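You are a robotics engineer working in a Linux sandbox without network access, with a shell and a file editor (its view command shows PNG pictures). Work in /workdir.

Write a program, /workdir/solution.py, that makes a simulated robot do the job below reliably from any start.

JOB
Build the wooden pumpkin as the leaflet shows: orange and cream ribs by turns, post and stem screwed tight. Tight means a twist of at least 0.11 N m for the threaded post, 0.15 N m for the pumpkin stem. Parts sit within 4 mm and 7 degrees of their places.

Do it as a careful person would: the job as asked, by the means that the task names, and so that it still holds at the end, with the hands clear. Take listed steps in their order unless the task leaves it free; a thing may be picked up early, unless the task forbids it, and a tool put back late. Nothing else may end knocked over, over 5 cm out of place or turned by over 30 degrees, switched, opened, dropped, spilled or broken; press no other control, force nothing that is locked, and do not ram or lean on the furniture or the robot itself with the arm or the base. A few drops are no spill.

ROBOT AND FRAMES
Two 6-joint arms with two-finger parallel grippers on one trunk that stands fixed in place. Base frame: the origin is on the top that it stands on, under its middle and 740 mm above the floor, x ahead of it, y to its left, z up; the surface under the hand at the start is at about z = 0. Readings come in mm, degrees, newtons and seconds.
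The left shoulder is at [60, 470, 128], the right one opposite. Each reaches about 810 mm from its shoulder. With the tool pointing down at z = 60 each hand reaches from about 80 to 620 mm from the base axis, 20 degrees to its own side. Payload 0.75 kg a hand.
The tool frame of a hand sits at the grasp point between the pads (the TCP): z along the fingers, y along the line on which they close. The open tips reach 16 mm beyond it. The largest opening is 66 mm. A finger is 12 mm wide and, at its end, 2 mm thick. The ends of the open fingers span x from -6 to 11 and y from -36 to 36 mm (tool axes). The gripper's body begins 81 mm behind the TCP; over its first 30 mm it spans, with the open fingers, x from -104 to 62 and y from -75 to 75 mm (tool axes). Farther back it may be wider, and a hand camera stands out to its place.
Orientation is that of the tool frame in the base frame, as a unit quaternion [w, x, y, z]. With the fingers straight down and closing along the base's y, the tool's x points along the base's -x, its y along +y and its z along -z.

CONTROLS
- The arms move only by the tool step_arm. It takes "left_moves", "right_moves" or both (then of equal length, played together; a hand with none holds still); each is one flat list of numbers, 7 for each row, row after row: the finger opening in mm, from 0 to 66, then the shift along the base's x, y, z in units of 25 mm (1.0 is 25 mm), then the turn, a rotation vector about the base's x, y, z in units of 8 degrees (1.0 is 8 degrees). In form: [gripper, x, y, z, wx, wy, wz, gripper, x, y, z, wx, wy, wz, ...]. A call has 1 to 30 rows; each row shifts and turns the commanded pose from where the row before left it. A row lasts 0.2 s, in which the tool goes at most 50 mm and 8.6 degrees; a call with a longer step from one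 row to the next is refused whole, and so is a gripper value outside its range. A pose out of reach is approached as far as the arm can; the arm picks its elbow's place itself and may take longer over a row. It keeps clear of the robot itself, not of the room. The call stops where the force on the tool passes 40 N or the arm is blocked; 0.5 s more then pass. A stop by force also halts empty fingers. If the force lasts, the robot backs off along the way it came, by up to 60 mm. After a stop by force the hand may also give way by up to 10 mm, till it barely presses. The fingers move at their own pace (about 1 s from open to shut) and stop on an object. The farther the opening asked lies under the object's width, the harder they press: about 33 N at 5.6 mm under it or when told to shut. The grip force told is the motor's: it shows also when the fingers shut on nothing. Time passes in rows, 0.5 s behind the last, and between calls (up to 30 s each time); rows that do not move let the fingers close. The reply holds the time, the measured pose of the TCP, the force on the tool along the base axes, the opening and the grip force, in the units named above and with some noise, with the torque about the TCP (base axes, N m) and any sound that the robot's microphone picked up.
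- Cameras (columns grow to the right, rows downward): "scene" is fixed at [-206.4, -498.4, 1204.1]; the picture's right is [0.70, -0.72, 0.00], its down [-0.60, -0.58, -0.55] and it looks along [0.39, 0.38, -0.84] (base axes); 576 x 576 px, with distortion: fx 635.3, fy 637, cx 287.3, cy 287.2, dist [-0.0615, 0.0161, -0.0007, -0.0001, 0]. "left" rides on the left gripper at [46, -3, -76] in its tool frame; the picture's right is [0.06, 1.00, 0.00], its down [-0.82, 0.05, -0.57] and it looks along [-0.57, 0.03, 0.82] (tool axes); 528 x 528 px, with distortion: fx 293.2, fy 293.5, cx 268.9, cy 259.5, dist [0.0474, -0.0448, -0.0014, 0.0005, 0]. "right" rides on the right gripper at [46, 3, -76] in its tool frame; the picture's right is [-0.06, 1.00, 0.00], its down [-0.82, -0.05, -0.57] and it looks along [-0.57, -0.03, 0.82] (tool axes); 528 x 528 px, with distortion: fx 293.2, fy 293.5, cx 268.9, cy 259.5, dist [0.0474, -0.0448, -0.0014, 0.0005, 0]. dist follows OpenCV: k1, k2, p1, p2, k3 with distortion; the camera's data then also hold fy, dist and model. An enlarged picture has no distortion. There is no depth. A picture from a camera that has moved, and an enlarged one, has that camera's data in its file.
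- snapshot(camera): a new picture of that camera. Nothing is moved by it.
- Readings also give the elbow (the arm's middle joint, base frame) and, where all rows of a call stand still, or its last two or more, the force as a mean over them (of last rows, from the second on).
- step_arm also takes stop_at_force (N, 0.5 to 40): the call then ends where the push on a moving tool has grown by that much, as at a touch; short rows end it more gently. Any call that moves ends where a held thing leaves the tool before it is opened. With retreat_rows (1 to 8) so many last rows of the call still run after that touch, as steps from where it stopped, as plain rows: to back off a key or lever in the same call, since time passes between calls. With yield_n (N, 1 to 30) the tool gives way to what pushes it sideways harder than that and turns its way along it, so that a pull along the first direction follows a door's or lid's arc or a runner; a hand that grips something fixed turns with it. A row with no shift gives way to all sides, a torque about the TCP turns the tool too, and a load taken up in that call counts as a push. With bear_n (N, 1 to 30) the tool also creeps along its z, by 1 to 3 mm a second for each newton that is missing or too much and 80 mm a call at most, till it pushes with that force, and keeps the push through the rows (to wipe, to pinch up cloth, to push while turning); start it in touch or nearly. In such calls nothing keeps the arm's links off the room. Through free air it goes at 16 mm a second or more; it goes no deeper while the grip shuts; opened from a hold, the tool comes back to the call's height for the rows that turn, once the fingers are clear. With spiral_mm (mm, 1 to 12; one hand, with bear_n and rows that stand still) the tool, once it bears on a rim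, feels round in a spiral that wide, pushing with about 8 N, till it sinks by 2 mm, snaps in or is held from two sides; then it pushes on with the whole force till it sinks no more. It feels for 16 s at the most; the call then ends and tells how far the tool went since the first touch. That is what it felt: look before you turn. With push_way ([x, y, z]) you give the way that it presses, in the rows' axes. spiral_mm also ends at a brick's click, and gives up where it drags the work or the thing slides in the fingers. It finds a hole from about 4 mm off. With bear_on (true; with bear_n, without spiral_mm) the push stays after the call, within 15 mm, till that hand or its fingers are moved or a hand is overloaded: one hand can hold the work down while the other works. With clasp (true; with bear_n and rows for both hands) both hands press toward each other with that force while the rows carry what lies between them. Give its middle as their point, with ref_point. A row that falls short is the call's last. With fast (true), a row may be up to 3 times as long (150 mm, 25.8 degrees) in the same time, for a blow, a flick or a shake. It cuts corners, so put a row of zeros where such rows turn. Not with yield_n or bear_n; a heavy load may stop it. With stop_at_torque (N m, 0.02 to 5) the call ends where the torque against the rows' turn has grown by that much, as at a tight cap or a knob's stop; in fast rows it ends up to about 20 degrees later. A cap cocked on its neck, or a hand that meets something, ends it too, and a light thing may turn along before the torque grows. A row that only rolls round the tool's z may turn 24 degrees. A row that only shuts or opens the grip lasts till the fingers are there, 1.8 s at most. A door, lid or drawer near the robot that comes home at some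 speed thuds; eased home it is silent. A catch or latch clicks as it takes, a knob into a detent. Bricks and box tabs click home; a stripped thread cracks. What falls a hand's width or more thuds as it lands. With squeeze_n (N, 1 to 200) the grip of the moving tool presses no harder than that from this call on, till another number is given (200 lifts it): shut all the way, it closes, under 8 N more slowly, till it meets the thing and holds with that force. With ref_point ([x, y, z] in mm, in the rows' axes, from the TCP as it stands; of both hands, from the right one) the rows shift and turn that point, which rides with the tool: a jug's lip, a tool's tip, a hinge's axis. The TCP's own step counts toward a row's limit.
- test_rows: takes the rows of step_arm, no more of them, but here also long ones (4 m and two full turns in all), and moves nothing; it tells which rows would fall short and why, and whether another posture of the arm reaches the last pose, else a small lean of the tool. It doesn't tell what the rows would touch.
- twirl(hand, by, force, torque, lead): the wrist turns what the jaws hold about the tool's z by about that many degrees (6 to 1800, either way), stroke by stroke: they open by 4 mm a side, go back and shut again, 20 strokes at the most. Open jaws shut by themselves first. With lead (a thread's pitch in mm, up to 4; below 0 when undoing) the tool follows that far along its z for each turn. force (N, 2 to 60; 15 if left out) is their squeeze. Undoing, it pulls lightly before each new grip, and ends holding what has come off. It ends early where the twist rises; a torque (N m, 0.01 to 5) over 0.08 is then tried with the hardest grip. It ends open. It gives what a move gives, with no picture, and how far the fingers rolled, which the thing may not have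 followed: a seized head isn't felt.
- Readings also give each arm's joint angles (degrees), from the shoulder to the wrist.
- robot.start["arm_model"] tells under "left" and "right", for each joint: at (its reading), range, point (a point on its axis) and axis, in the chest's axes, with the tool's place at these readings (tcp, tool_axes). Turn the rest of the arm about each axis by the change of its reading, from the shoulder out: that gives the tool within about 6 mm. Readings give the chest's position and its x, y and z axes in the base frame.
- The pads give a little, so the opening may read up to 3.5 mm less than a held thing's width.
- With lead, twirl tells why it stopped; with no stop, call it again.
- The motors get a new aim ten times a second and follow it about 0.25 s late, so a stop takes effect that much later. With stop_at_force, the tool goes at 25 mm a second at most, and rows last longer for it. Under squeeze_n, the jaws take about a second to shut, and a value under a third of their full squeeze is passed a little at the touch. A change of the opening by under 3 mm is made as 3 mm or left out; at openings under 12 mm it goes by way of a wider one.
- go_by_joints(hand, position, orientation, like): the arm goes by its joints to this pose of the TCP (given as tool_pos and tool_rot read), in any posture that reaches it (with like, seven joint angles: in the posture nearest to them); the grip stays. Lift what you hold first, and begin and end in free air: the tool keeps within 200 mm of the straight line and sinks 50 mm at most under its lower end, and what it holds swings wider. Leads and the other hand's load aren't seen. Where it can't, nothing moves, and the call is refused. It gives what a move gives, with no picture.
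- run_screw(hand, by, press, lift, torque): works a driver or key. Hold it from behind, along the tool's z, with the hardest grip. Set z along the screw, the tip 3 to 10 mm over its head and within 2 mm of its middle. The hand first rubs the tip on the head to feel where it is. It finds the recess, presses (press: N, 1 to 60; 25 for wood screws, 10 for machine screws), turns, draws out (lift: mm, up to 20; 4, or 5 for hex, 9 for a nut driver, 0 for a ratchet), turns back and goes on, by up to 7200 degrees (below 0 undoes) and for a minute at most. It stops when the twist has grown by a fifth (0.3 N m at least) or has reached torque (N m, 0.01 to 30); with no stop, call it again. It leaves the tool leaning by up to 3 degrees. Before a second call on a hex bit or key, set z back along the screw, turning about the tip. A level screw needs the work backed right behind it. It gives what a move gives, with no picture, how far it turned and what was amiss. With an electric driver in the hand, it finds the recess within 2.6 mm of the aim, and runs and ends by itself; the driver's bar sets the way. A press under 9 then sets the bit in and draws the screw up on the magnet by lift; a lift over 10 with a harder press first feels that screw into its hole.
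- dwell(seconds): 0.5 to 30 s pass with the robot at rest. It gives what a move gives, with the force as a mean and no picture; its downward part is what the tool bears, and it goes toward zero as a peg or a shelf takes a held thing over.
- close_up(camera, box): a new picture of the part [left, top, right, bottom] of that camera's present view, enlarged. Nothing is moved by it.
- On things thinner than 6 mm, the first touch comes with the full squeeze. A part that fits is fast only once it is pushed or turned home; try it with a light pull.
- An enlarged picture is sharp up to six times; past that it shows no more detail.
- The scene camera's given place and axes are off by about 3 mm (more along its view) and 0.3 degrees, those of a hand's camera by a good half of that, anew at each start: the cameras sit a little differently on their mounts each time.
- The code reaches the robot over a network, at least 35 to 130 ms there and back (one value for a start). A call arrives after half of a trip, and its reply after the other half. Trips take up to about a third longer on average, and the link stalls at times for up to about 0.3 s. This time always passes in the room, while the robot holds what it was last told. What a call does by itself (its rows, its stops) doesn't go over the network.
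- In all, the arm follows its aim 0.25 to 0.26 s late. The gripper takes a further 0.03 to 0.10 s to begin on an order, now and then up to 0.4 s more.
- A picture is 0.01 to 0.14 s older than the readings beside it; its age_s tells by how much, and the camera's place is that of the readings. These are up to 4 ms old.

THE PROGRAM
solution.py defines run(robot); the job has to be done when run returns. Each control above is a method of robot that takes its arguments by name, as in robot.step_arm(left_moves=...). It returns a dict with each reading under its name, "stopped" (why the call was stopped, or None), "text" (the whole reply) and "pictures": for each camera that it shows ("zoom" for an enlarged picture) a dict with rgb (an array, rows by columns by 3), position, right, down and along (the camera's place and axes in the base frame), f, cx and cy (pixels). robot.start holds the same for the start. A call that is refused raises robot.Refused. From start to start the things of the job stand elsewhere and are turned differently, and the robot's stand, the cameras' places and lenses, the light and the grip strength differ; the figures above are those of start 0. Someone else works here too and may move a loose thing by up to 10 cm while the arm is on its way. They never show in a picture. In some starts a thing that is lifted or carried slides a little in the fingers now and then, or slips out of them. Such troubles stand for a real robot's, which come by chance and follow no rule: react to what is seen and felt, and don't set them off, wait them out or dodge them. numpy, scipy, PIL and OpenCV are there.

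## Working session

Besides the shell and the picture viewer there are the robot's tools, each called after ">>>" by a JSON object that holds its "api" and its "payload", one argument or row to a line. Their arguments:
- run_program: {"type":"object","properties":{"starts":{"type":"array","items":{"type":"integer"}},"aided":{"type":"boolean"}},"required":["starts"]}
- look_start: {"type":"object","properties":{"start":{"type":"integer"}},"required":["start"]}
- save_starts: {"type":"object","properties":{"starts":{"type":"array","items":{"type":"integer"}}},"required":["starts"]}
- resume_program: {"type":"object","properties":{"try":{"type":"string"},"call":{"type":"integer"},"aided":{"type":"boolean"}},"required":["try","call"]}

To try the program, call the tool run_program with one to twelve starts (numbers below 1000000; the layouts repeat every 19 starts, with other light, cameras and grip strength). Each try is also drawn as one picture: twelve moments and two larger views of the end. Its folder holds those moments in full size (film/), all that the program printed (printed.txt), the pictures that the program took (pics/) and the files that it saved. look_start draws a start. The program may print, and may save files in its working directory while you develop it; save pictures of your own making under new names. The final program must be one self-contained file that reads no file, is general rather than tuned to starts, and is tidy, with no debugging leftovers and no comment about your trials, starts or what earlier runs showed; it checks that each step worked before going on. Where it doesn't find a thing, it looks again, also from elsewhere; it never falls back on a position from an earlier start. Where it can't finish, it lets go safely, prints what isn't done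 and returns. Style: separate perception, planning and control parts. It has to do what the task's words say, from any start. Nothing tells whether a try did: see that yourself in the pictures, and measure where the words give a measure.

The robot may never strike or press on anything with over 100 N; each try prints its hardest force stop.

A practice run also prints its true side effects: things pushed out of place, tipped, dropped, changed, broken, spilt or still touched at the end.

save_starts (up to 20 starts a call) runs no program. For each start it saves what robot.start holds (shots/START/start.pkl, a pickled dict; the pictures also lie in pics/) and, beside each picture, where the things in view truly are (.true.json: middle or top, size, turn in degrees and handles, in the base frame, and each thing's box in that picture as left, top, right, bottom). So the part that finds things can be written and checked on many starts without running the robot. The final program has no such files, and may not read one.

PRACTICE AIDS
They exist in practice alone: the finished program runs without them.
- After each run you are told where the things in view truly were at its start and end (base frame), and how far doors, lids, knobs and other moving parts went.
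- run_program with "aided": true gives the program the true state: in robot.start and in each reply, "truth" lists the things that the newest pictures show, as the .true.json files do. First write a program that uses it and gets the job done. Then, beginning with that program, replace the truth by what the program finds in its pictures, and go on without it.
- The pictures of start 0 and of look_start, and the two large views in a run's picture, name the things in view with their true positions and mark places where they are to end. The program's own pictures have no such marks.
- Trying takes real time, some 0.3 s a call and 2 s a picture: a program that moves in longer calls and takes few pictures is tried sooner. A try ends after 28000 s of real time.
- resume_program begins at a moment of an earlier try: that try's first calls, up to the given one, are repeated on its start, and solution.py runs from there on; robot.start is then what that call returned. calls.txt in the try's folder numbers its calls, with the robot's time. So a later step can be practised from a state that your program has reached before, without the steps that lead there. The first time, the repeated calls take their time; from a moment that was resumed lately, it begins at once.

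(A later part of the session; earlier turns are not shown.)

```bash
cd /workdir && ls && wc -l src/*.py && cat mk.sh rep.sh && cat src/m_job.py src/z_run.py
```

```text
a10.py
a11.py
a12.py
a13.py
a14.py
a15.py
a16.py
a9.py
ba.py
dbg.py
dev.py
e1.py
e2.py
e3.py
ed.py
hull.npy
m.jpg
m.png
m1.py
m10.py
m11.py
m12.py
m13.py
m14.py
m15.py
m16.py
m17.py
m18.py
m19.py
m2.py
m20.py
m21.py
m22.py
m23.py
m24.py
m25.py
m3.py
m4.py
m5.py
m6.py
m7.py
m8.py
m9.py
mk.sh
mont.py
o1.txt
o2.txt
old
p1.py
p2.py
p3.py
p4.py
pics
plot.py
rep.sh
runs
shots
solution.py
src
start0
tr.py
v
vlib.py
vs.py
x1.py
x10.py
x11.py
x12.py
x13.py
x2.py
x3.py
x4.py
x5.py
x6.py
x7.py
x8.py
x9.py
xlib.py
    89 src/a_math.py
   155 src/b_shapes.py
    44 src/c_kit.py
   285 src/d_vision.py
   117 src/e_search.py
   135 src/f_world.py
   110 src/g_kinematics.py
   211 src/h_planning.py
   233 src/i_control.py
   235 src/j_eyes.py
   139 src/k_cell.py
   396 src/l_hands.py
   140 src/m_job.py
    10 src/z_run.py
  2299 total
#!/bin/bash
# build an experiment: library files + script
cat "$@" > /workdir/solution.py
#!/bin/bash
# short report of runs: rep.sh 033
for d in runs/$1_*; do f=$d/log.txt; [ -f $f ] || f=$d/printed.txt; echo "== $d: $(grep -c CHECKPOINT $f) steps; $(grep -E '^(BUILT|NOT DONE)' $f | cut -c1-80)"; grep -E "^Trouble|Traceback|Error|STOPPED|CROWN|SCREWED|hand_over|swivel" $f | sed -E 's/ +[0-9]+s cpu +[0-9]+\] +/] /' | cut -c1-150 | head -${2:-14}; done
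# =====================================================================================
# The job
# =====================================================================================

RIB_SEATS = [turn(z=45 * slot) @ shift(SLOT_RADIUS) for slot in range(8)]
LEAF_SEATS = [turn(z=180 * slot) @ shift(LEAF_RADIUS, 0, CROWN_HEIGHT) for slot in range(2)]
STEM_SEAT = shift(z=CROWN_SEAT + CROWN_HEIGHT)


def same_place(one, other):
    return length(one[:3, 3] - other[:3, 3]) < 5


class Job(Hands):
    """The leaflet's steps. Each goes on from the state that it finds, so it can be tried again."""
    TRIES = 5
    CROWN_LEAD, CROWN_TOLERANCE = 3.0, 4.0

    def __init__(self, robot):
        super().__init__(robot)
        self.shares, self.doubts = {}, []

    def steps(self):
        ribs = sorted(self.world.ribs, key=lambda rib: rib.material != "orange")
        return [("finding the parts", self.survey), ("the post", self.fit_post),
                *((f"{rib.name} {count % 4 + 1}", partial(self.fit_rib, rib)) for count, rib in enumerate(ribs)),
                ("the crown", self.fit_crown), ("the stem", self.fit_stem), ("lining up the crown", self.line_up_crown),
                *((f"leaf {count + 1}", partial(self.fit_leaf, leaf)) for count, leaf in enumerate(self.world.leaves)),
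                ("the last look", self.review)]

    def tighten(self, part, onto, twist):
        borne = self.screw_down(part, onto)
        if borne < twist:
            self.doubts.append(f"the {part.name} may not be tight: it was felt to bear only {borne:.2f} N m")

    def fit_post(self):
        world = self.world
        if world.post not in world.mounted:
            self.mount(world.post, world.base, [np.eye(4)])
        self.tighten(world.post, world.base, POST_TWIST)

    def share_seats(self):
        """Give each rib the seat that is easiest to reach, the colours by turns."""
        world = self.world

        def cost(rib, seat):
            if rib in world.mounted:
                return 0 if same_place(seat, world.mounted[rib]) else 1000
            return min(self.planner.direct(rib, [world.base.world() @ seat]).cost, 100)

        costs = np.array([[cost(rib, seat) for seat in RIB_SEATS] for rib in world.ribs])
        orange = np.array([rib.material == "orange" for rib in world.ribs])
        options = [costs + 10000 * (orange[:, None] != (np.arange(8) % 2 == parity)) for parity in (0, 1)]
        best = min(options, key=lambda option: option[linear_sum_assignment(option)].sum())
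        return {rib: RIB_SEATS[slot] for rib, slot in zip(world.ribs, linear_sum_assignment(best)[1])}

    def fit_rib(self, rib):
        self.shares = self.shares or self.share_seats()
        self.mount(rib, self.world.base, [self.shares[rib]])

    def fit_crown(self):
        """Set the crown with its slots in line with two orange ribs, but a little ahead: the stem drags it along."""
        world = self.world
        seats = [turn(z=bearing(world.mounted[rib][:3, 3]) + self.CROWN_LEAD) @ shift(z=CROWN_SEAT)
                 for rib in world.ribs if rib.material == "orange"]
        self.mount(world.crown, world.post, [inverse(upright(world.post.frame.local, 0)) @ seat for seat in seats])

    def crown_bearing(self):
        """How many degrees the cameras show the crown's slots to be out of line with the orange ribs."""
        world, points = self.world, thinned(self.world.crown.points(), 30)
        arm = min(self.arms, key=lambda arm: length(arm.tool.world()[:3, 3] - points[0]))
        self.look_toward(arm, points, facing=from_above)
        self.gauge(world.crown, world.post, world.mounted[world.crown], loose=[world.crown])
        world.mounted[world.crown] = shift(z=CROWN_SEAT) @ turn(z=bearing(world.crown.frame.local[:3, 0]))
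        orange = next(world.mounted[rib] for rib in world.ribs if rib.material == "orange")
        return wrap(bearing((inverse(world.base.world() @ orange) @ world.crown.world())[:3, 0]), 90)

    def line_up_crown(self, lead=0.0):
        """Turn the crown where it is out of line. Once it is clamped the post turns with it, so no more than needed."""
        for _ in range(3):
            off = self.crown_bearing() - lead
            if abs(off) < self.CROWN_TOLERANCE:
                return
            self.swivel(self.world.crown, np.sign(off) - off)
        raise Trouble("the crown does not stay in line with the orange ribs")

    def fit_stem(self):
        world = self.world
        if world.stem not in world.mounted:
            self.mount(world.stem, world.post, [STEM_SEAT])
        self.line_up_crown(self.CROWN_LEAD)
        self.tighten(world.stem, world.post, STEM_TWIST)

    def fit_leaf(self, leaf):
        world = self.world
        taken = [world.mounted[other] for other in world.leaves if other in world.mounted]
        self.mount(leaf, world.crown, [seat for seat in LEAF_SEATS if not any(same_place(seat, other) for other in taken)])

    def review(self):
        """Take the hands away and see that the pumpkin stands as it was built."""
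        for arm in self.arms:
            self.park(arm)
        if not self.eyes.confirm(self.eyes.scene, self.world.base, [self.world.base.world()]):
            raise Trouble("the pumpkin does not show as it was built")

    def recover(self):
        """Take the hands away and find out how things stand."""
        self.shares = {}
        for action in (self.withdraw, self.park):
            for arm in self.arms:
                succeeds(action, arm)
        succeeds(self.take_stock)

    def persist(self, step):
        """Do a step, starting over where it goes wrong; say whether it got done."""
        for _ in range(self.TRIES):
            if succeeds(step):
                return True
            self.recover()
        return False

    def give_up(self):
        """Let go safely of what is held, and take the hands away."""
        for arm in self.arms:
            if arm.part and arm.part.holder and not succeeds(self.put_back, arm):
                succeeds(self.withdraw, arm)
            if arm.part:
                succeeds(self.set_down, arm)
            succeeds(self.park, arm)


def succeeds(action, *arguments):
    try:
        action(*arguments)
    except Trouble as trouble:
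        print(f"Trouble: {trouble}.")
        return False
    return True


def run(robot):
    job = Job(robot)
    steps = job.steps()
    while steps and job.persist(steps[0][1]):
        steps.pop(0)
    if steps:
        job.give_up()
        print("Not done: " + ", ".join(name for name, _ in steps) + ".")
    else:
        print("The pumpkin is built.")
```

```bash
cd /workdir && cat src/l_hands.py
```

```text
# =====================================================================================
# Planning: which hands take a part to its place, and how they hold it
# =====================================================================================

Leg = namedtuple("Leg", "cost arm grasp")
LIFT, HOVER = 30.0, 16.0


class Planner:
    """Chooses arms and grasps. A route is the legs that a part passes through, from hand to hand."""
    HAND_OVER_COST = 8.0

    def __init__(self, world, arms, random):
        self.world, self.arms, self.random = world, arms, random

    def best_hold(self, arm, part, grasp, places, rise):
        """The best way for an arm to hold a part by a grasp at one of the places, if there is any."""
        return clear_hold(holds(arm.chain, part.kind, [grasp], places, rise)[0], arm.chain,
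                          self.world.bodies(without=[part]))

    def hold(self, arm, part, grasp, places, rise):
        hold = self.best_hold(arm, part, grasp, places, rise)
        if hold is None:
            raise Trouble(f"the {arm.side} hand has no room to hold the {part.name}")
        return hold

    def legs(self, part, grasps, places, rise):
        """The arms and grasps that hold a part at one of the places, best first."""
        bodies = self.world.bodies(without=[part])
        found = [(arm, clear_hold(choices, arm.chain, bodies))
                 for arm in self.arms for choices in holds(arm.chain, part.kind, grasps, places, rise)]
        return sorted((Leg(hold.cost + hold.grasp.cost, arm, hold.grasp) for arm, hold in found if hold), key=first)

    def direct(self, part, places):
        """The best arm and grasp that take a part from where it is to one of the places."""
        kind, bodies, options = part.kind, self.world.bodies(without=[part]), []
        for arm in self.arms:
            picks = holds(arm.chain, kind, kind.grasps, [part.world()], LIFT)
            puts = holds(arm.chain, kind, kind.grasps, places, kind.depth + HOVER)
            options += [(grasp.cost + pick[0].cost + put[0].cost, arm, grasp, pick, put)
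                        for grasp, pick, put in zip(kind.grasps, picks, puts) if pick and put]
        best = Leg(np.inf, None, None)
        for least, arm, grasp, *ends in sorted(options, key=first):
            if least < best.cost:
                ends = [clear_hold(choices, arm.chain, bodies) for choices in ends]
                if all(ends):
                    best = min(best, Leg(grasp.cost + ends[0].cost + ends[1].cost, arm, grasp), key=first)
        return best

    def meeting(self, part, giver, taker):
        """The taker's grasp and both arms' postures for passing a part from one leg to the next, if that can be."""
        bodies = self.world.bodies(without=[part])
        spaces = [Space(leg.arm.chain, opening_for(leg.grasp), bodies, ()) for leg in (giver, taker)]
        grasps = (taker.grasp._replace(place=spin @ taker.grasp.place) for spin in part.kind.turns[::3])
        for taken in (grasp for grasp in grasps if leave_room(giver.grasp, grasp)):
            for postures in meetings(giver.arm.chain, giver.grasp, taker.arm.chain, taken, self.random):
                balls = [arm_balls(space.chain, joints[0], space.opening) for space, joints in zip(spaces, postures)]
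                limbs = len(UPPER_ARM) + len(FOREARM)
                if (min(gaps(balls[0][:limbs], balls[1]), gaps(balls[0], balls[1][:limbs])) > Space.MARGIN
                        and all(space.clearance(joints).min() > 30 for space, joints in zip(spaces, postures))):
                    return taken, *postures
        return None

    def route(self, part, places, holder):
        """The best route that takes a part to one of the places, from where it is or from the arm that holds it."""
        kind, rise = part.kind, part.kind.depth + HOVER
        if holder:
            hold = self.best_hold(holder, part, holder.held_grasp(), places, rise)
            direct = Leg(hold.cost if hold else np.inf, holder, holder.held_grasp())
        else:
            direct = self.direct(part, places)
        if direct.cost < self.HAND_OVER_COST:
            return [direct]
        picks = [direct._replace(cost=0.0)] if holder else self.legs(part, kind.grasps, [part.world()], LIFT)[:50]
        puts = self.legs(part, kind.grasps, places, rise)[:50]
        vias = [Leg(grasp.cost / 4, arm, grasp) for arm in self.arms
                for grasp in kind.grasps[::1 + len(kind.grasps) // 60]]
        routes = [[direct], *itertools.product(picks, puts), *itertools.product(picks, vias, puts)]
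        known = {}

        def cost(route):
            return sum(leg.cost + self.HAND_OVER_COST for leg in route)

        def passable(giver, taker):
            key = id(giver), id(taker)
            if key not in known:
                known[key] = giver.arm is not taker.arm and self.meeting(part, giver, taker) is not None
            return known[key]

        for route in sorted(routes, key=cost):
            if cost(route) < np.inf and all(map(passable, route, route[1:])):
                return route
        raise Trouble(f"no hand can take the {part.name} to its place")


# =====================================================================================
# Control: picking a part up and putting it in its place
# =====================================================================================

def mouth(part, onto, seat):
    """Where a part's tip is as it begins to go in."""
    return carry(onto.world() @ seat, part.kind.tip) + part.kind.depth * UP


class Hands(Cell):
    """Handles one part at a time. A seat is a part's pose in the frame of the thing that takes it."""
    STROKE, FULL_TWIST = 160.0, 0.21
    NUDGES = (0, 0), (0, 0), (0, 0), (0, 1.3), (0, -1.3), (1.3, 0), (-1.3, 0)

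    def __init__(self, robot):
        super().__init__(robot)
        self.planner = Planner(self.world, self.arms, self.random)

    def inspect(self, arm, part, near):
        """Go and look at a part with the arm's camera."""
        for joints in self.vantages(arm, thinned(part.points(), 30), near)[:2]:
            self.travel(arm, joints)
            if self.eyes.look_at(arm, part):
                return
        self.miss(part)

    def miss(self, part):
        self.world.lose(part)
        raise Trouble(f"the {part.name} is not where it was")

    def close_in(self, arm, tool):
        """Bring the open fingers straight on to a pose of the tool."""
        arm.settle(tool @ BACK_OFF, within=2.0)
        arm.slide(tool @ shift(z=-6))
        arm.glide(tool[:3, 3])
        if carry(tool, FINGERTIPS)[2] < 3:
            arm.touch_down()

    def reach_for(self, arm, part, grasp):
        """Bring the open fingers round a part."""
        self.inspect(arm, part, self.planner.hold(arm, part, grasp, [part.world()], LIFT).joints[1])
        hold = self.planner.hold(arm, part, grasp, [part.world()], LIFT)
        tool = inverse(part.world()) @ hold.place @ grasp.place
        arm.grip(opening_for(grasp))
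        self.travel(arm, hold.joints[1])
        if not self.eyes.look_at(arm, part):
            self.miss(part)
        self.close_in(arm, part.world() @ tool)

    def pick(self, part, leg):
        arm = leg.arm
        self.reach_for(arm, part, leg.grasp)
        arm.take(part, leg.grasp)
        arm.glide(arm.tool.world()[:3, 3] + 18 * UP, within=3.0, free=False)
        arm.slide(shift(z=LIFT - 18) @ arm.tool.world())

    def hand_over(self, part, leg):
        """Pass a part from the hand that holds it to the other one."""
        giver, taker = self.other(leg.arm), leg.arm
        meeting = self.planner.meeting(part, Leg(0.0, giver, giver.held_grasp()), leg)
        if meeting is None:
            raise Trouble(f"the hands can't meet at the {part.name}")
        grasp, giving, taking = meeting
        self.travel(giver, giving[0])
        taker.grip(opening_for(grasp))
        self.travel(taker, taking[1])
        for back in (BACK_OFF, shift(z=-30)):
            fit = self.eyes.gauge(part, part, carry(part.world(), grasp.place[:3, 3]))
            if fit.support(part.body) < 0.45:
                raise Trouble(f"the {part.name} does not show in the {giver.side} hand")
            taker.settle(part.world() @ grasp.place @ back, within=1.5)
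        taker.slide(part.world() @ grasp.place @ shift(z=-6))
        taker.glide(carry(part.world(), grasp.place[:3, 3]))
        taker.take(part, grasp)
        giver.let_go()
        giver.slide(giver.tool.world() @ BACK_OFF @ BACK_OFF)

    def fetch(self, part, places):
        """Get a part into a hand that can take it to one of the places. Gives that arm."""
        if self.world.carrier(part) in self.world.missing:
            raise Trouble(f"the {part.name} is not to be seen")
        holder = self.eyes.holder(part)
        route = self.planner.route(part, places, holder)
        if not holder:
            self.pick(part, route[0])
        for leg in route[1:]:
            self.hand_over(part, leg)
        return route[-1].arm

    def watch(self, arm, target, line):
        """Take the other arm to where it sees the lower end of the held part from the side, at best along a line."""
        watcher, part = self.other(arm), arm.part
        points = part.points()
        points = np.r_[thinned(points[points[:, 2] < points[:, 2].min() + 35], 20), target + 6 * np.eye(3)]
        swept = np.r_[arm.balls(), arm.balls() - [0, 0, 40, 0], arm.balls() + [0, 0, 40, 0]]
        self.look_toward(watcher, points, others=swept,
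                         facing=lambda ways: 0.6 * np.abs(ways @ line) + 0.4 * from_side(ways))

    def offset(self, part, onto, seat):
        """Where the part's tip is from the mouth of its place."""
        return carry(part.world(), part.kind.tip) - mouth(part, onto, seat)

    def aim(self, arm, onto, seat, gap):
        """Bring the held part's tip right over its place, `gap` above it, by the joints' readings."""
        kind = arm.part.kind
        arm.settle(shift(z=kind.depth + gap) @ onto.world() @ seat @ inverse(arm.in_hand()),
                   carry(arm.in_hand(), kind.tip))

    def gauge(self, part, onto, seat, loose=()):
        """Measure a part against its place. Tells how well the part shows, up to 1."""
        fit = self.eyes.gauge(part, onto, mouth(part, onto, seat), loose)
        carrier = self.world.carrier(onto)
        if fit.support(*(thing.body for thing in self.world.group(carrier) if thing is not part)) < 0.4:
            self.eyes.undo(fit)
            raise Trouble(f"the {carrier.name} is not where it was")
        return fit.support(part.body)

    def align(self, arm, onto, seat, gap, within):
        """Aim till the cameras confirm it."""
        part = arm.part
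        for _ in range(4):
            if self.gauge(part, onto, seat) < 0.45:
                raise Trouble(f"the {part.name} does not show in the {arm.side} hand")
            offset = self.offset(part, onto, seat)
            turned = to_twist(part.world() @ inverse(onto.world() @ seat))[3:]
            if length(offset[:2]) < within and abs(offset[2] - gap) < max(1.5, gap / 3) and np.abs(turned).max() < 1.2:
                return
            self.aim(arm, onto, seat, gap)

    def hover(self, arm, onto, seats):
        """Bring the held part over one of the seats. Gives that seat."""
        part, kind = arm.part, arm.part.kind
        hold = self.planner.hold(arm, part, arm.held_grasp(), [onto.world() @ seat for seat in seats], kind.depth + HOVER)
        seat = inverse(onto.world()) @ hold.place
        self.travel(arm, hold.joints[2])
        self.watch(arm, mouth(part, onto, seat), arm.tool.world()[:3, 1])
        self.align(arm, onto, seat, HOVER, within=2.0)
        return seat

    def press_in(self, arm, onto, seat):
        """Lower the held part, steering its tip, till it stops; tell how deep it has gone."""
        part = arm.part
        tip = carry(arm.in_hand(), part.kind.tip)
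        for _ in range(50):
            x, y, gap = self.offset(part, onto, seat)
            if gap < -part.kind.depth - 2:
                break
            if gap < -2.5:
                arm.creep((0, 0, -3), tip)
            elif gap > 1 and np.hypot(x, y) > 0.9 + 0.3 * max(gap - 3, 0):
                arm.creep((-x, -y, np.clip(3 - gap, -2, 1)), tip, free=gap > 2)
            else:
                arm.creep((-x, -y, -2), tip)
            if arm.overtravel() > (5 if gap > -3 else 7):
                break
        return -self.offset(part, onto, seat)[2]

    def insert(self, arm, onto, seat):
        """Put the held part in. Where it meets a rim, look from another side; then try a little to each side."""
        part, depth, target = arm.part, arm.part.kind.entry, mouth(arm.part, onto, seat)
        for count, nudge in enumerate(self.NUDGES):
            arm.ease()
            self.aim(arm, onto, seat, 5)
            if count in (1, 2):
                self.watch(arm, target, unit(np.cross(target - self.other(arm).eye.world()[:3, 3], UP)))
            self.gauge(part, onto, seat)
            if self.press_in(arm, onto, seat @ shift(*nudge)) > depth - 2:
                self.gauge(part, onto, seat)
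                if -self.offset(part, onto, seat)[2] > depth - 2:
                    return
        raise Trouble(f"the {part.name} does not go in")

    def release(self, arm, frame):
        """Leave the held part on a frame, or on the table."""
        arm.ease()
        arm.part.frame.attach(frame)
        arm.let_go()
        arm.slide(arm.tool.world() @ BACK_OFF)

    def off_seat(self, part, onto, seat):
        """How far the cameras show a part to be from a seat, in mm and degrees."""
        part.frame.parent, part.frame.local = onto.frame, seat
        if self.gauge(part, onto, seat, loose=[part]) < 0.45:
            self.miss(part)
        return to_twist(inverse(seat) @ part.frame.local)

    def check_seated(self, part, onto, seat):
        off = self.off_seat(part, onto, seat)
        if length(off[:3]) > 3 or length(off[3:]) > 5.5:
            self.world.unmount(part)
            raise Trouble(f"the {part.name} does not sit right")

    def mount(self, part, onto, seats):
        """Put a part in one of the seats; a screw only as far as it goes without turning."""
        arm = self.fetch(part, [onto.world() @ seat for seat in seats])
        seat = self.hover(arm, onto, seats)
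        self.insert(arm, onto, seat)
        self.release(arm, onto.frame)
        self.check_seated(part, onto, shift(z=part.kind.depth - part.kind.entry) @ seat)
        self.world.mounted[part] = seat

    def reach_down(self, part):
        """Bring a hand upright round a part, with room to turn. Gives the arm and its grasp."""
        legs = self.planner.legs(part, [grasp for grasp in part.kind.grasps if grasp.cost == 0], [part.world()], LIFT)
        if not legs:
            raise Trouble(f"no hand reaches the {part.name} from above")
        _, arm, grasp = legs[0]
        if gaps(self.other(arm).balls(), np.array([[*carry(part.world(), grasp.place[:3, 3]) + 130 * UP, 130]])) < 0:
            self.park(self.other(arm))
        self.reach_for(arm, part, grasp)
        return arm, grasp

    def stroke(self, arm, friction):
        """Turn the gripped part till the wrist is at its end; once it turns hard, only a little further.

        Gives the highest twist that the part has borne, and whether it turned hard.
        """
        twists, end, hard = [0.0], self.STROKE, False
        while arm.command[5] < end and np.mean(twists[-2:]) < self.FULL_TWIST:
            step = 4 if hard or len(twists) < 4 or max(twists[-2:]) > 0.08 else 20
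            try:
                twists.append(arm.roll(min(arm.command[5] + step, end), step=8) - friction)
            except Stop:
                hard = True
                break
            if np.mean(twists[-2:]) > 0.1:
                end, hard = min(end, arm.command[5] + 16), True
        return np.convolve(twists, [0.5, 0.5]).max(), hard

    def screw_down(self, part, onto):
        """Turn a mounted part till it bears the full twist, or the fingers keep slipping, or the base turns along.

        Gives the highest twist that it has borne.
        """
        seat, borne, hard_strokes = self.world.mounted[part], 0.0, 0
        arm, grasp = self.reach_down(part)
        arm.roll(-self.STROKE)
        friction = np.mean([arm.roll(arm.command[5] + 4) for _ in range(8)][1:])
        base, hard = self.world.base.world(), False
        for _ in range(12):
            arm.roll(-40 + 9 * hard_strokes if hard else -self.STROKE)
            self.gauge(part, onto, seat)
            if abs(to_twist(inverse(base) @ self.world.base.world())[5]) > 6:
                break
            tool = upright(onto.world() @ seat) @ grasp.place
            tool[:2, 3] = carry(part.world(), grasp.place[:3, 3])[:2]
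            arm.settle(tool @ turn(z=bearing((inverse(tool) @ arm.tool.world())[:3, 0])), within=0.7)
            arm.grip(0.0)
            arm.creep((0, 0, -3))
            twist, hard = self.stroke(arm, friction)
            borne, hard_strokes = max(borne, twist), hard_strokes + 1 if hard else 0
            arm.ease()
            arm.grip(opening_for(grasp))
            if borne >= self.FULL_TWIST or hard_strokes == 4:
                break
        arm.slide(arm.tool.world() @ BACK_OFF)
        self.look_toward(arm, thinned(part.points(), 30), facing=from_side)
        if borne < 0.1 or self.off_seat(part, onto, seat)[2] > 2.5:
            raise Trouble(f"the {part.name} does not screw down")
        return borne

    def swivel(self, part, by):
        """Turn a mounted part by some degrees about its upright axis."""
        arm, grasp = self.reach_down(part)
        arm.grip(0.0)
        goal = arm.read[5] - by
        for _ in range(3):
            arm.roll(arm.command[5] + goal - arm.read[5], step=4)
        arm.grip(opening_for(grasp))
        arm.slide(arm.tool.world() @ BACK_OFF)

    def withdraw(self, arm):
        """Take a hand off whatever it was at."""
        if arm.part and not arm.holding():
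            self.world.lose(arm.part)
            arm.part = None
        arm.ease()
        if not arm.part and arm.opening < arm.gap + 1 < OPEN - 3:
            arm.grip(min(OPEN, arm.gap + 20))
        if self.space(arm).clearance(arm.joints)[0] < 12:
            arm.slide(shift(z=LIFT) @ arm.tool.world() if arm.part else arm.tool.world() @ BACK_OFF)

    def put_back(self, arm):
        """Return the held part to its holder."""
        part = arm.part
        self.insert(arm, part.holder, self.hover(arm, part.holder, [part.home]))
        self.release(arm, part.holder.frame)

    def set_down(self, arm):
        """Lower the held part on to a free spot of the table and let it go."""
        part, spots = arm.part, ground_spots(*Eyes.TABLE, 60)
        for body in self.world.bodies(without=[part]):
            spots = spots[body.shape.distance(carry(inverse(body.world()), spots)) > part.body.shape.radius]
        rest = pose(part.world()[:3, :3], (part.world()[2, 3] - part.points()[:, 2].min() + 3) * UP)
        hold = self.planner.hold(arm, part, arm.held_grasp(),
                                 [shift(*spot) @ turned for spot in spots for turned in spun(rest, 90)], LIFT)
        self.travel(arm, hold.joints[2])
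        arm.slide(hold.place @ hold.grasp.place)
        self.release(arm, None)
```

```bash
cd /workdir && cat src/k_cell.py src/j_eyes.py
```

```text
# =====================================================================================
# Control: the two arms among the things
# =====================================================================================

def from_above(ways):
    return ways[:, 2] ** 4


def from_side(ways):
    return length(ways[:, :2])


class Cell:
    """Moves the arms clear of all things and of each other, and takes them where they can see."""
    LOOKOUTS = (230, 130), (430, 130), (430, 380), (210, 330)

    def __init__(self, robot):
        self.arms = [Arm(robot, side) for side in ("left", "right")]
        self.world = World([arm.chain.shoulder for arm in self.arms])
        self.eyes = Eyes(robot, self.world, self.arms)
        self.parks = {arm: parking_postures(arm.chain, self.eyes.scene.lens.eye()) for arm in self.arms}
        self.random = np.random.default_rng(0)

    def other(self, arm):
        return self.arms[1 - self.arms.index(arm)]

    def space(self, arm, others=None):
        load = carry(arm.in_hand(), arm.part.kind.points) if arm.part else np.zeros((0, 3))
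        return Space(arm.chain, arm.gap, self.world.bodies(without=[arm.part]),
                     self.other(arm).balls() if others is None else others, load)

    def go(self, arm, goal):
        """Take an arm to a posture if there is a clear way; say whether there is."""
        arm.fall_in_step()
        if travel_length(goal - arm.joints) < 15:
            return True
        space = self.space(arm)
        path = space.path(arm.joints, goal, self.random)
        if path is not None:
            arm.fix = np.eye(4)
            arm.follow(path, space.clearance(path))
        return path is not None

    def park(self, arm, choice=0):
        """Take an arm up and out to its side."""
        if not any(self.go(arm, goal) for goal in np.roll(self.parks[arm], -choice, 0)):
            raise Trouble(f"the {arm.side} arm finds no clear way")

    def travel(self, arm, goal):
        """Take an arm to a posture. The other one, if it is empty, makes way."""
        other = self.other(arm)
        if other.part or gaps(arm_balls(arm.chain, goal, arm.gap), other.balls()) > Space.MARGIN:
            if self.go(arm, goal):
                return
        if not other.part:
            self.park(other)
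            if self.go(arm, goal):
                return
        raise Trouble(f"the {arm.side} arm finds no clear way")

    def vantages(self, arm, points, near, others=None, facing=None, distances=(180, 230, 300)):
        """Postures from which the arm's camera sees the points, best first.

        They should be `near` a posture, clear of the balls `others`, and look a way that `facing` rates highly.
        """
        target, mount = points.mean(0), arm.calibration.mount
        joints, tools = viewpoints(arm.chain, mount, target, distances, (20, 35, 50, 65, 80))
        room = self.space(arm, others).clearance(joints) if len(joints) else np.zeros(0)
        joints, eyes = joints[room > 25], (tools @ mount)[room > 25, :3, 3]
        blockers = Blockers(self.world.bodies(), self.other(arm).balls())
        scores = np.array([1 - blockers.hide(points, eye).mean() for eye in eyes]) * (230 / length(eyes - target)) ** 0.5
        if facing is not None:
            scores *= 0.3 + facing(unit(target - eyes))
        return joints[np.argsort(travel_length(joints - near) / 4000 + strain(arm.chain, joints) / 30 - scores)]

    def look_toward(self, arm, points, **wishes):
        """Take an empty hand to its best vantage on some points; say whether it has one."""
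        vantages = self.vantages(arm, points, arm.joints, **wishes)
        if len(vantages):
            arm.grip(OPEN)
            self.travel(arm, vantages[0])
        return len(vantages) > 0

    def survey(self):
        """Find the things on the table, and learn how the arms and cameras truly stand."""
        for arm in self.arms:
            self.park(arm)
        self.eyes.note_leaflet()
        self.search_by_scene()
        if self.world.base in self.world.missing:
            raise Trouble("the base is not to be seen")
        for arm in self.arms:
            self.calibrate(arm)
        if not self.eyes.aim_scene():
            raise Trouble("the base is not where it was")
        self.take_stock()

    def calibrate(self, arm, wanted=6):
        """Look at the base in postures that differ much."""
        base = self.world.base
        joints, tools = viewpoints(arm.chain, arm.calibration.mount, base.world()[:3, 3], (240, 290),
                                   (45, 60, 75), (-60, 0, 60))
        good = (self.space(arm).clearance(joints) > 35) & (arm.chain.room(joints) > 8)
        joints, steepness = joints[good], -(tools @ arm.calibration.mount)[good, 2, 2]
        merits, apart = steepness - length(joints[:, 3:]) / 1000, np.full(len(joints), np.inf)
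        arm.calibration.sightings.clear()
        for _ in range(2 * wanted):
            goal = joints[np.argmax(merits)]
            self.travel(arm, goal)
            if self.eyes.sight_base(arm) and len(arm.calibration.sightings) == wanted:
                return self.park(arm)
            merits = apart = np.minimum(apart, length((joints - goal) * [2, 2, 2, 1, 1.5, 0.6]))
        raise Trouble(f"the {arm.side} hand's camera does not show the base")

    def take_stock(self):
        """See that the things on the table are still where they were, and look for those that are not."""
        world, eyes = self.world, self.eyes
        for thing in world.standing():
            if thing not in world.missing and eyes.in_sight(thing) and not eyes.confirm(eyes.scene, thing, [thing.world()]):
                world.lose(thing)
        self.search_by_scene()
        self.search_by_hands()

    def search_by_scene(self):
        """Look for missing things with the scene camera, and with the arms out of its way in several postures."""
        for choice in range(3):
            if self.world.missing:
                for arm in self.arms:
                    self.park(arm, choice)
                self.eyes.find(self.eyes.scene)

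    def search_by_hands(self):
        for (x, y), arm in itertools.product(self.LOOKOUTS, self.arms):
            if self.world.missing and not arm.part:
                middle = np.array([x, y * arm.chain.outward])
                if self.look_toward(arm, ground_spots(middle, (80, 80), 40), distances=(340, 400), facing=from_above):
                    self.eyes.find(self.eyes.cameras[arm], (middle, (190, 190)))


# =====================================================================================
# Perception: keeping the world in line with what the cameras show
# =====================================================================================

class Camera:
    """The scene camera, or the one on an arm."""

    def __init__(self, robot, name, arm=None):
        picture = robot.start["pictures"][name]
        self.robot, self.name = robot, name
        self.frame = arm.eye if arm else Frame(picture_pose(picture))
        self.lens = View(picture, self.frame, np.zeros(3) if arm else None)

    def faces(self, point):
        return self.lens.contains(self.lens.project(point))

    def view(self, points=None, margin=12.0):
        """A new picture: the whole one, or an enlarged one of these points."""
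        if points is None:
            picture = self.robot.snapshot(camera=self.name)["pictures"][self.name]
        else:
            size = self.lens.size[0]
            pixels = np.clip(self.lens.project(points), 0, size)
            half = np.ptp(pixels, axis=0).max() / 2 + margin * self.lens.scale(points.mean(0))
            half = np.clip(half, size / 12, size / 2 - 1)
            middle = np.clip((pixels.min(0) + pixels.max(0)) / 2, half, size - half)
            box = np.r_[middle - half, middle + half].tolist()
            picture = self.robot.close_up(camera=self.name, box=box)["pictures"]["zoom"]
        return View(picture, self.frame, self.lens.table_colour)


class Eyes:
    """Finds things and measures their poses, and with them those of the hands."""
    HAND_SLACK = (1.5, 1.5, 1.5, 0.5, 0.5, 0.5)
    SCENE_SLACK = (0.5, 0.5, 2, 0.1, 0.1, 0.05)
    PAD_SLACK = (3, 1, 3, 1, 4, 1)
    SEATED_SLACK = (0.3, 0.3, 0.5, 1, 1, 1)
    SCREW_SLACK = (0.3, 0.3, 1, 0.3, 0.3, 0)
    LOOSE_SLACK = (4, 4, 4, 5, 5, 5)
    TABLE = (330, 0), (330, 560)

    def __init__(self, robot, world, arms):
        self.world, self.arms = world, arms
        self.scene = Camera(robot, "scene")
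        self.cameras = {arm: Camera(robot, arm.side, arm) for arm in arms}

    def balls(self):
        return np.concatenate([arm.balls() for arm in self.arms])

    def holder(self, thing):
        return next((arm for arm in self.arms if arm.pads is thing.frame.parent), None)

    def fit(self, views, things, reach=4.0, loose=()):
        """Fit things, the hands that hold or see them and the scene camera to the views."""
        slacks = {}
        for thing in things:
            holder = self.holder(thing)
            if holder:
                slacks.update({holder.pads: self.PAD_SLACK, holder.tool: self.HAND_SLACK})
            elif thing in loose:
                slacks[thing.frame] = self.LOOSE_SLACK * np.array([1, 1, 1, 1, 1, not thing.kind.round])
            elif thing.frame.parent:
                seat = self.world.mounted.get(thing, thing.home)
                thing.frame.local = seat @ from_twist(0.8 * to_twist(inverse(seat) @ thing.frame.local))
                slacks[thing.frame] = self.SCREW_SLACK if thing.kind.round else self.SEATED_SLACK
            else:
                steep = np.abs(thing.world()[2, :3]) > 0.9
                slacks[thing.frame] = np.r_[reach * ~steep, 2 * reach * steep]
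        for view in views:
            if view.frame.parent:
                slacks[view.frame.parent] = self.HAND_SLACK
            elif len(views) > 1:
                slacks[view.frame] = self.SCENE_SLACK
        fit = Fit(views, [body for thing in things for body in thing.bodies], slacks,
                  Blockers(self.world.bodies(), self.balls()), reach)
        for arm in self.arms:
            arm.keep_fit()
        return fit

    def undo(self, fit):
        fit.undo()
        for arm in self.arms:
            arm.keep_fit()

    def searcher(self, view, thing):
        """A search for a thing, with what it bears, where the view shows nothing else that is known."""
        group = self.world.group(thing)
        others = self.world.bodies(without=group)
        return Search(view, thing.frame, [member.body for member in group], view.covered(others, self.balls()),
                      view.covered([body for body in others if body.material]))

    def search(self, view, thing, area):
        """Scores and poses of a thing on the table, best first."""
        step, rests = np.clip(thing.body.shape.radius / 5, 4, 12), thing.kind.rests
        if len(self.world.group(thing)) > 1:
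            rests = spun(rests[0], 12)
        return self.searcher(view, thing).on_ground(rests, ground_spots(*area, step), step) or [(0.0, None)]

    def in_sight(self, thing):
        """Whether the scene camera should see most of a thing and what it bears."""
        group = self.world.group(thing)
        points = np.concatenate([thinned(member.points(), 20) for member in group])
        return Blockers(self.world.bodies(without=group), self.balls()).hide(points, self.scene.lens.eye()).mean() < 0.3

    def measure(self, view, thing):
        """Fit a thing on the table, with what it bears, to a view. Tells how well it shows there, up to 1."""
        group = self.world.group(thing)
        fit = self.fit([view], group, reach=9)
        if thing.kind.slots and len(group) == 1 and fit.support(thing.body, rims=True) < 0.5:
            by = slot_bearing(view, thing.world(), *thing.kind.slots)
            thing.frame.put(thing.world() @ turn(z=wrap(by, 360 / thing.kind.slots[2])))
            fit = self.fit([view], group, reach=3)
        rims = [fit.support(thing.body, rims=True)] if thing.kind.slots and len(group) == 1 else []
        return np.mean([fit.support(member.body) for member in group] + rims)

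    def confirm(self, camera, thing, places):
        """Put a thing at that one of some poses close together which shows best; say whether any shows."""
        group, results = self.world.group(thing), []
        starts = [member.frame.local for member in group]
        thing.frame.put(places[0])
        view = camera.view(np.concatenate([member.points() for member in group]), margin=25)
        for place in places:
            thing.frame.put(place)
            results.append((self.measure(view, thing), [member.frame.local for member in group]))
            for member, start in zip(group, starts):
                member.frame.local = start
        support, found = max(results, key=first)
        if support > 0.45:
            for member, local in zip(group, found):
                member.frame.local = local
        return support > 0.45

    def at_home(self, camera, part):
        """Put a part back in its holder if it shows there; say whether it does."""
        last = part.world()
        part.frame.parent, part.frame.local = part.holder.frame, part.home
        fit = self.fit([camera.view(np.r_[part.points(), part.holder.points()])], self.world.group(part.holder))
        shows = fit.support(part.body) > 0.55
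        if not shows:
            self.undo(fit)
            part.frame.parent, part.frame.local = None, last
        return shows

    def find(self, camera, area=TABLE):
        """Look for the missing things in one picture. Those that show best are taken first."""
        view, missing = camera.view(), self.world.missing
        scores = {thing: self.search(view, thing, area)[0][0] + thing.body.shape.radius / 200 for thing in missing}
        for thing in sorted(missing, key=lambda thing: (thing.holder is None, scores[thing]), reverse=True):
            if thing.holder and thing.holder not in missing and self.at_home(camera, thing):
                missing.remove(thing)
                continue
            found = self.search(view, thing, area)
            best, middle = found[0][0], thing.body.shape.middle
            if best > 0.2:
                missing.remove(thing)
                places = [place for score, place in found if score > 0.7 * best
                          and length(carry(place, middle) - carry(found[0][1], middle)) < 30]
                if not self.confirm(camera, thing, distinct(places)):
                    missing.append(thing)

    def note_leaflet(self):
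        view = self.scene.view()
        outline = find_leaflet(view, view.covered(balls=self.balls()))
        if outline is not None:
            self.world.add_leaflet(outline)

    def sight_base(self, arm):
        """Calibrate an arm by where the base shows its camera to be; say whether the base shows."""
        camera, base = self.cameras[arm], self.world.base
        view = camera.view()
        if not camera.lens.table_colour.any():
            view.table_colour = camera.lens.table_colour = view.find_table_colour()
        view.frame = Frame(arm.eye.world())
        search = Search(view, base.frame, [base.body], view.covered(balls=self.balls()))
        _, place = polish([search], base.world(), (16, 16, 0, 0, 0, 0))
        place = place @ turn(z=wrap(slot_bearing(view, place, *BASE_KIND.slots), 45))
        view.frame.put(base.world() @ inverse(place) @ view.frame.world())
        blockers = Blockers(self.world.bodies(), placed(self.balls(), view.frame.world() @ inverse(arm.eye.world())))
        for reach in (10, 3):
            fit = Fit([view], base.bodies, {view.frame: (25, 25, 25, 6, 6, 6)}, blockers, reach)
        if min(fit.support(base.body), fit.support(base.body, rims=True)) < 0.55:
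            return False
        arm.calibration.learn(arm.read, view.frame.world(), np.linalg.inv(fit.information))
        arm.refresh()
        return True

    def aim_scene(self):
        """Correct the scene camera by the base; say whether the base still shows where it was."""
        base = self.world.base
        view = self.scene.view(base.points(), margin=30)
        fit = Fit([view], base.bodies, {view.frame: (3, 3, 5, 0.3, 0.3, 0.3)},
                  Blockers(self.world.bodies(), self.balls()), reach=12)
        shows = max(fit.support(base.body), fit.support(base.body, rims=True)) > 0.5
        if not shows:
            fit.undo()
        return shows

    def look_at(self, arm, part):
        """Measure a part, and what it stands in, from the arm's camera; say whether it shows where it should."""
        carrier = self.world.carrier(part)
        things, points = self.world.group(carrier), np.r_[part.points(), carrier.points()]
        loose = [part] if tilt(part.world()) > 3 and part is carrier else []
        views = [camera.view(points) for camera in [self.cameras[arm]] + [self.scene] * len(loose)]
        for reach in (4, 9):
            fit = self.fit(views, things, reach, loose)
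            if fit.support(part.body, view=views[0]) > 0.55 - 0.01 * reach:
                return True
            self.undo(fit)
        return False

    def gauge(self, part, onto, target, loose=()):
        """Measure a part against the thing that takes it, near the point `target`, with all the cameras."""
        things = list(dict.fromkeys([part, *self.world.group(self.world.carrier(onto))]))
        points = np.r_[part.points(), target + 45 * np.r_[np.eye(3)[:2], -np.eye(3)[:2]]]
        views = [camera.view(points) for camera in (self.scene, *self.cameras.values()) if camera.faces(target)]
        fit = self.fit(views, things, 5, loose)
        if fit.support(part.body) < 0.7 and self.holder(part):
            support, pads = fit.support(part.body), self.holder(part).pads
            before = pads.local
            self.trace_slip(views, part)
            fit = self.fit(views, things, 5)
            if fit.support(part.body) < support:
                pads.local = before
                fit = self.fit(views, things, 2)
        return fit

    def trace_slip(self, views, part):
        """Search for how a held part has slid and turned between the pads."""
        pads, pivot = self.holder(part).pads, inverse(part.frame.local)
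        searches = [self.searcher(view, part) for view in views]
        starts = [pads.world() @ turn(y=angle) @ part.frame.local for angle in (0, -15, 15)]
        _, place = max((polish(searches, start, (4, 0, 4, 0, 5, 0), pivot) for start in starts), key=first)
        pads.put(place @ pivot)
```

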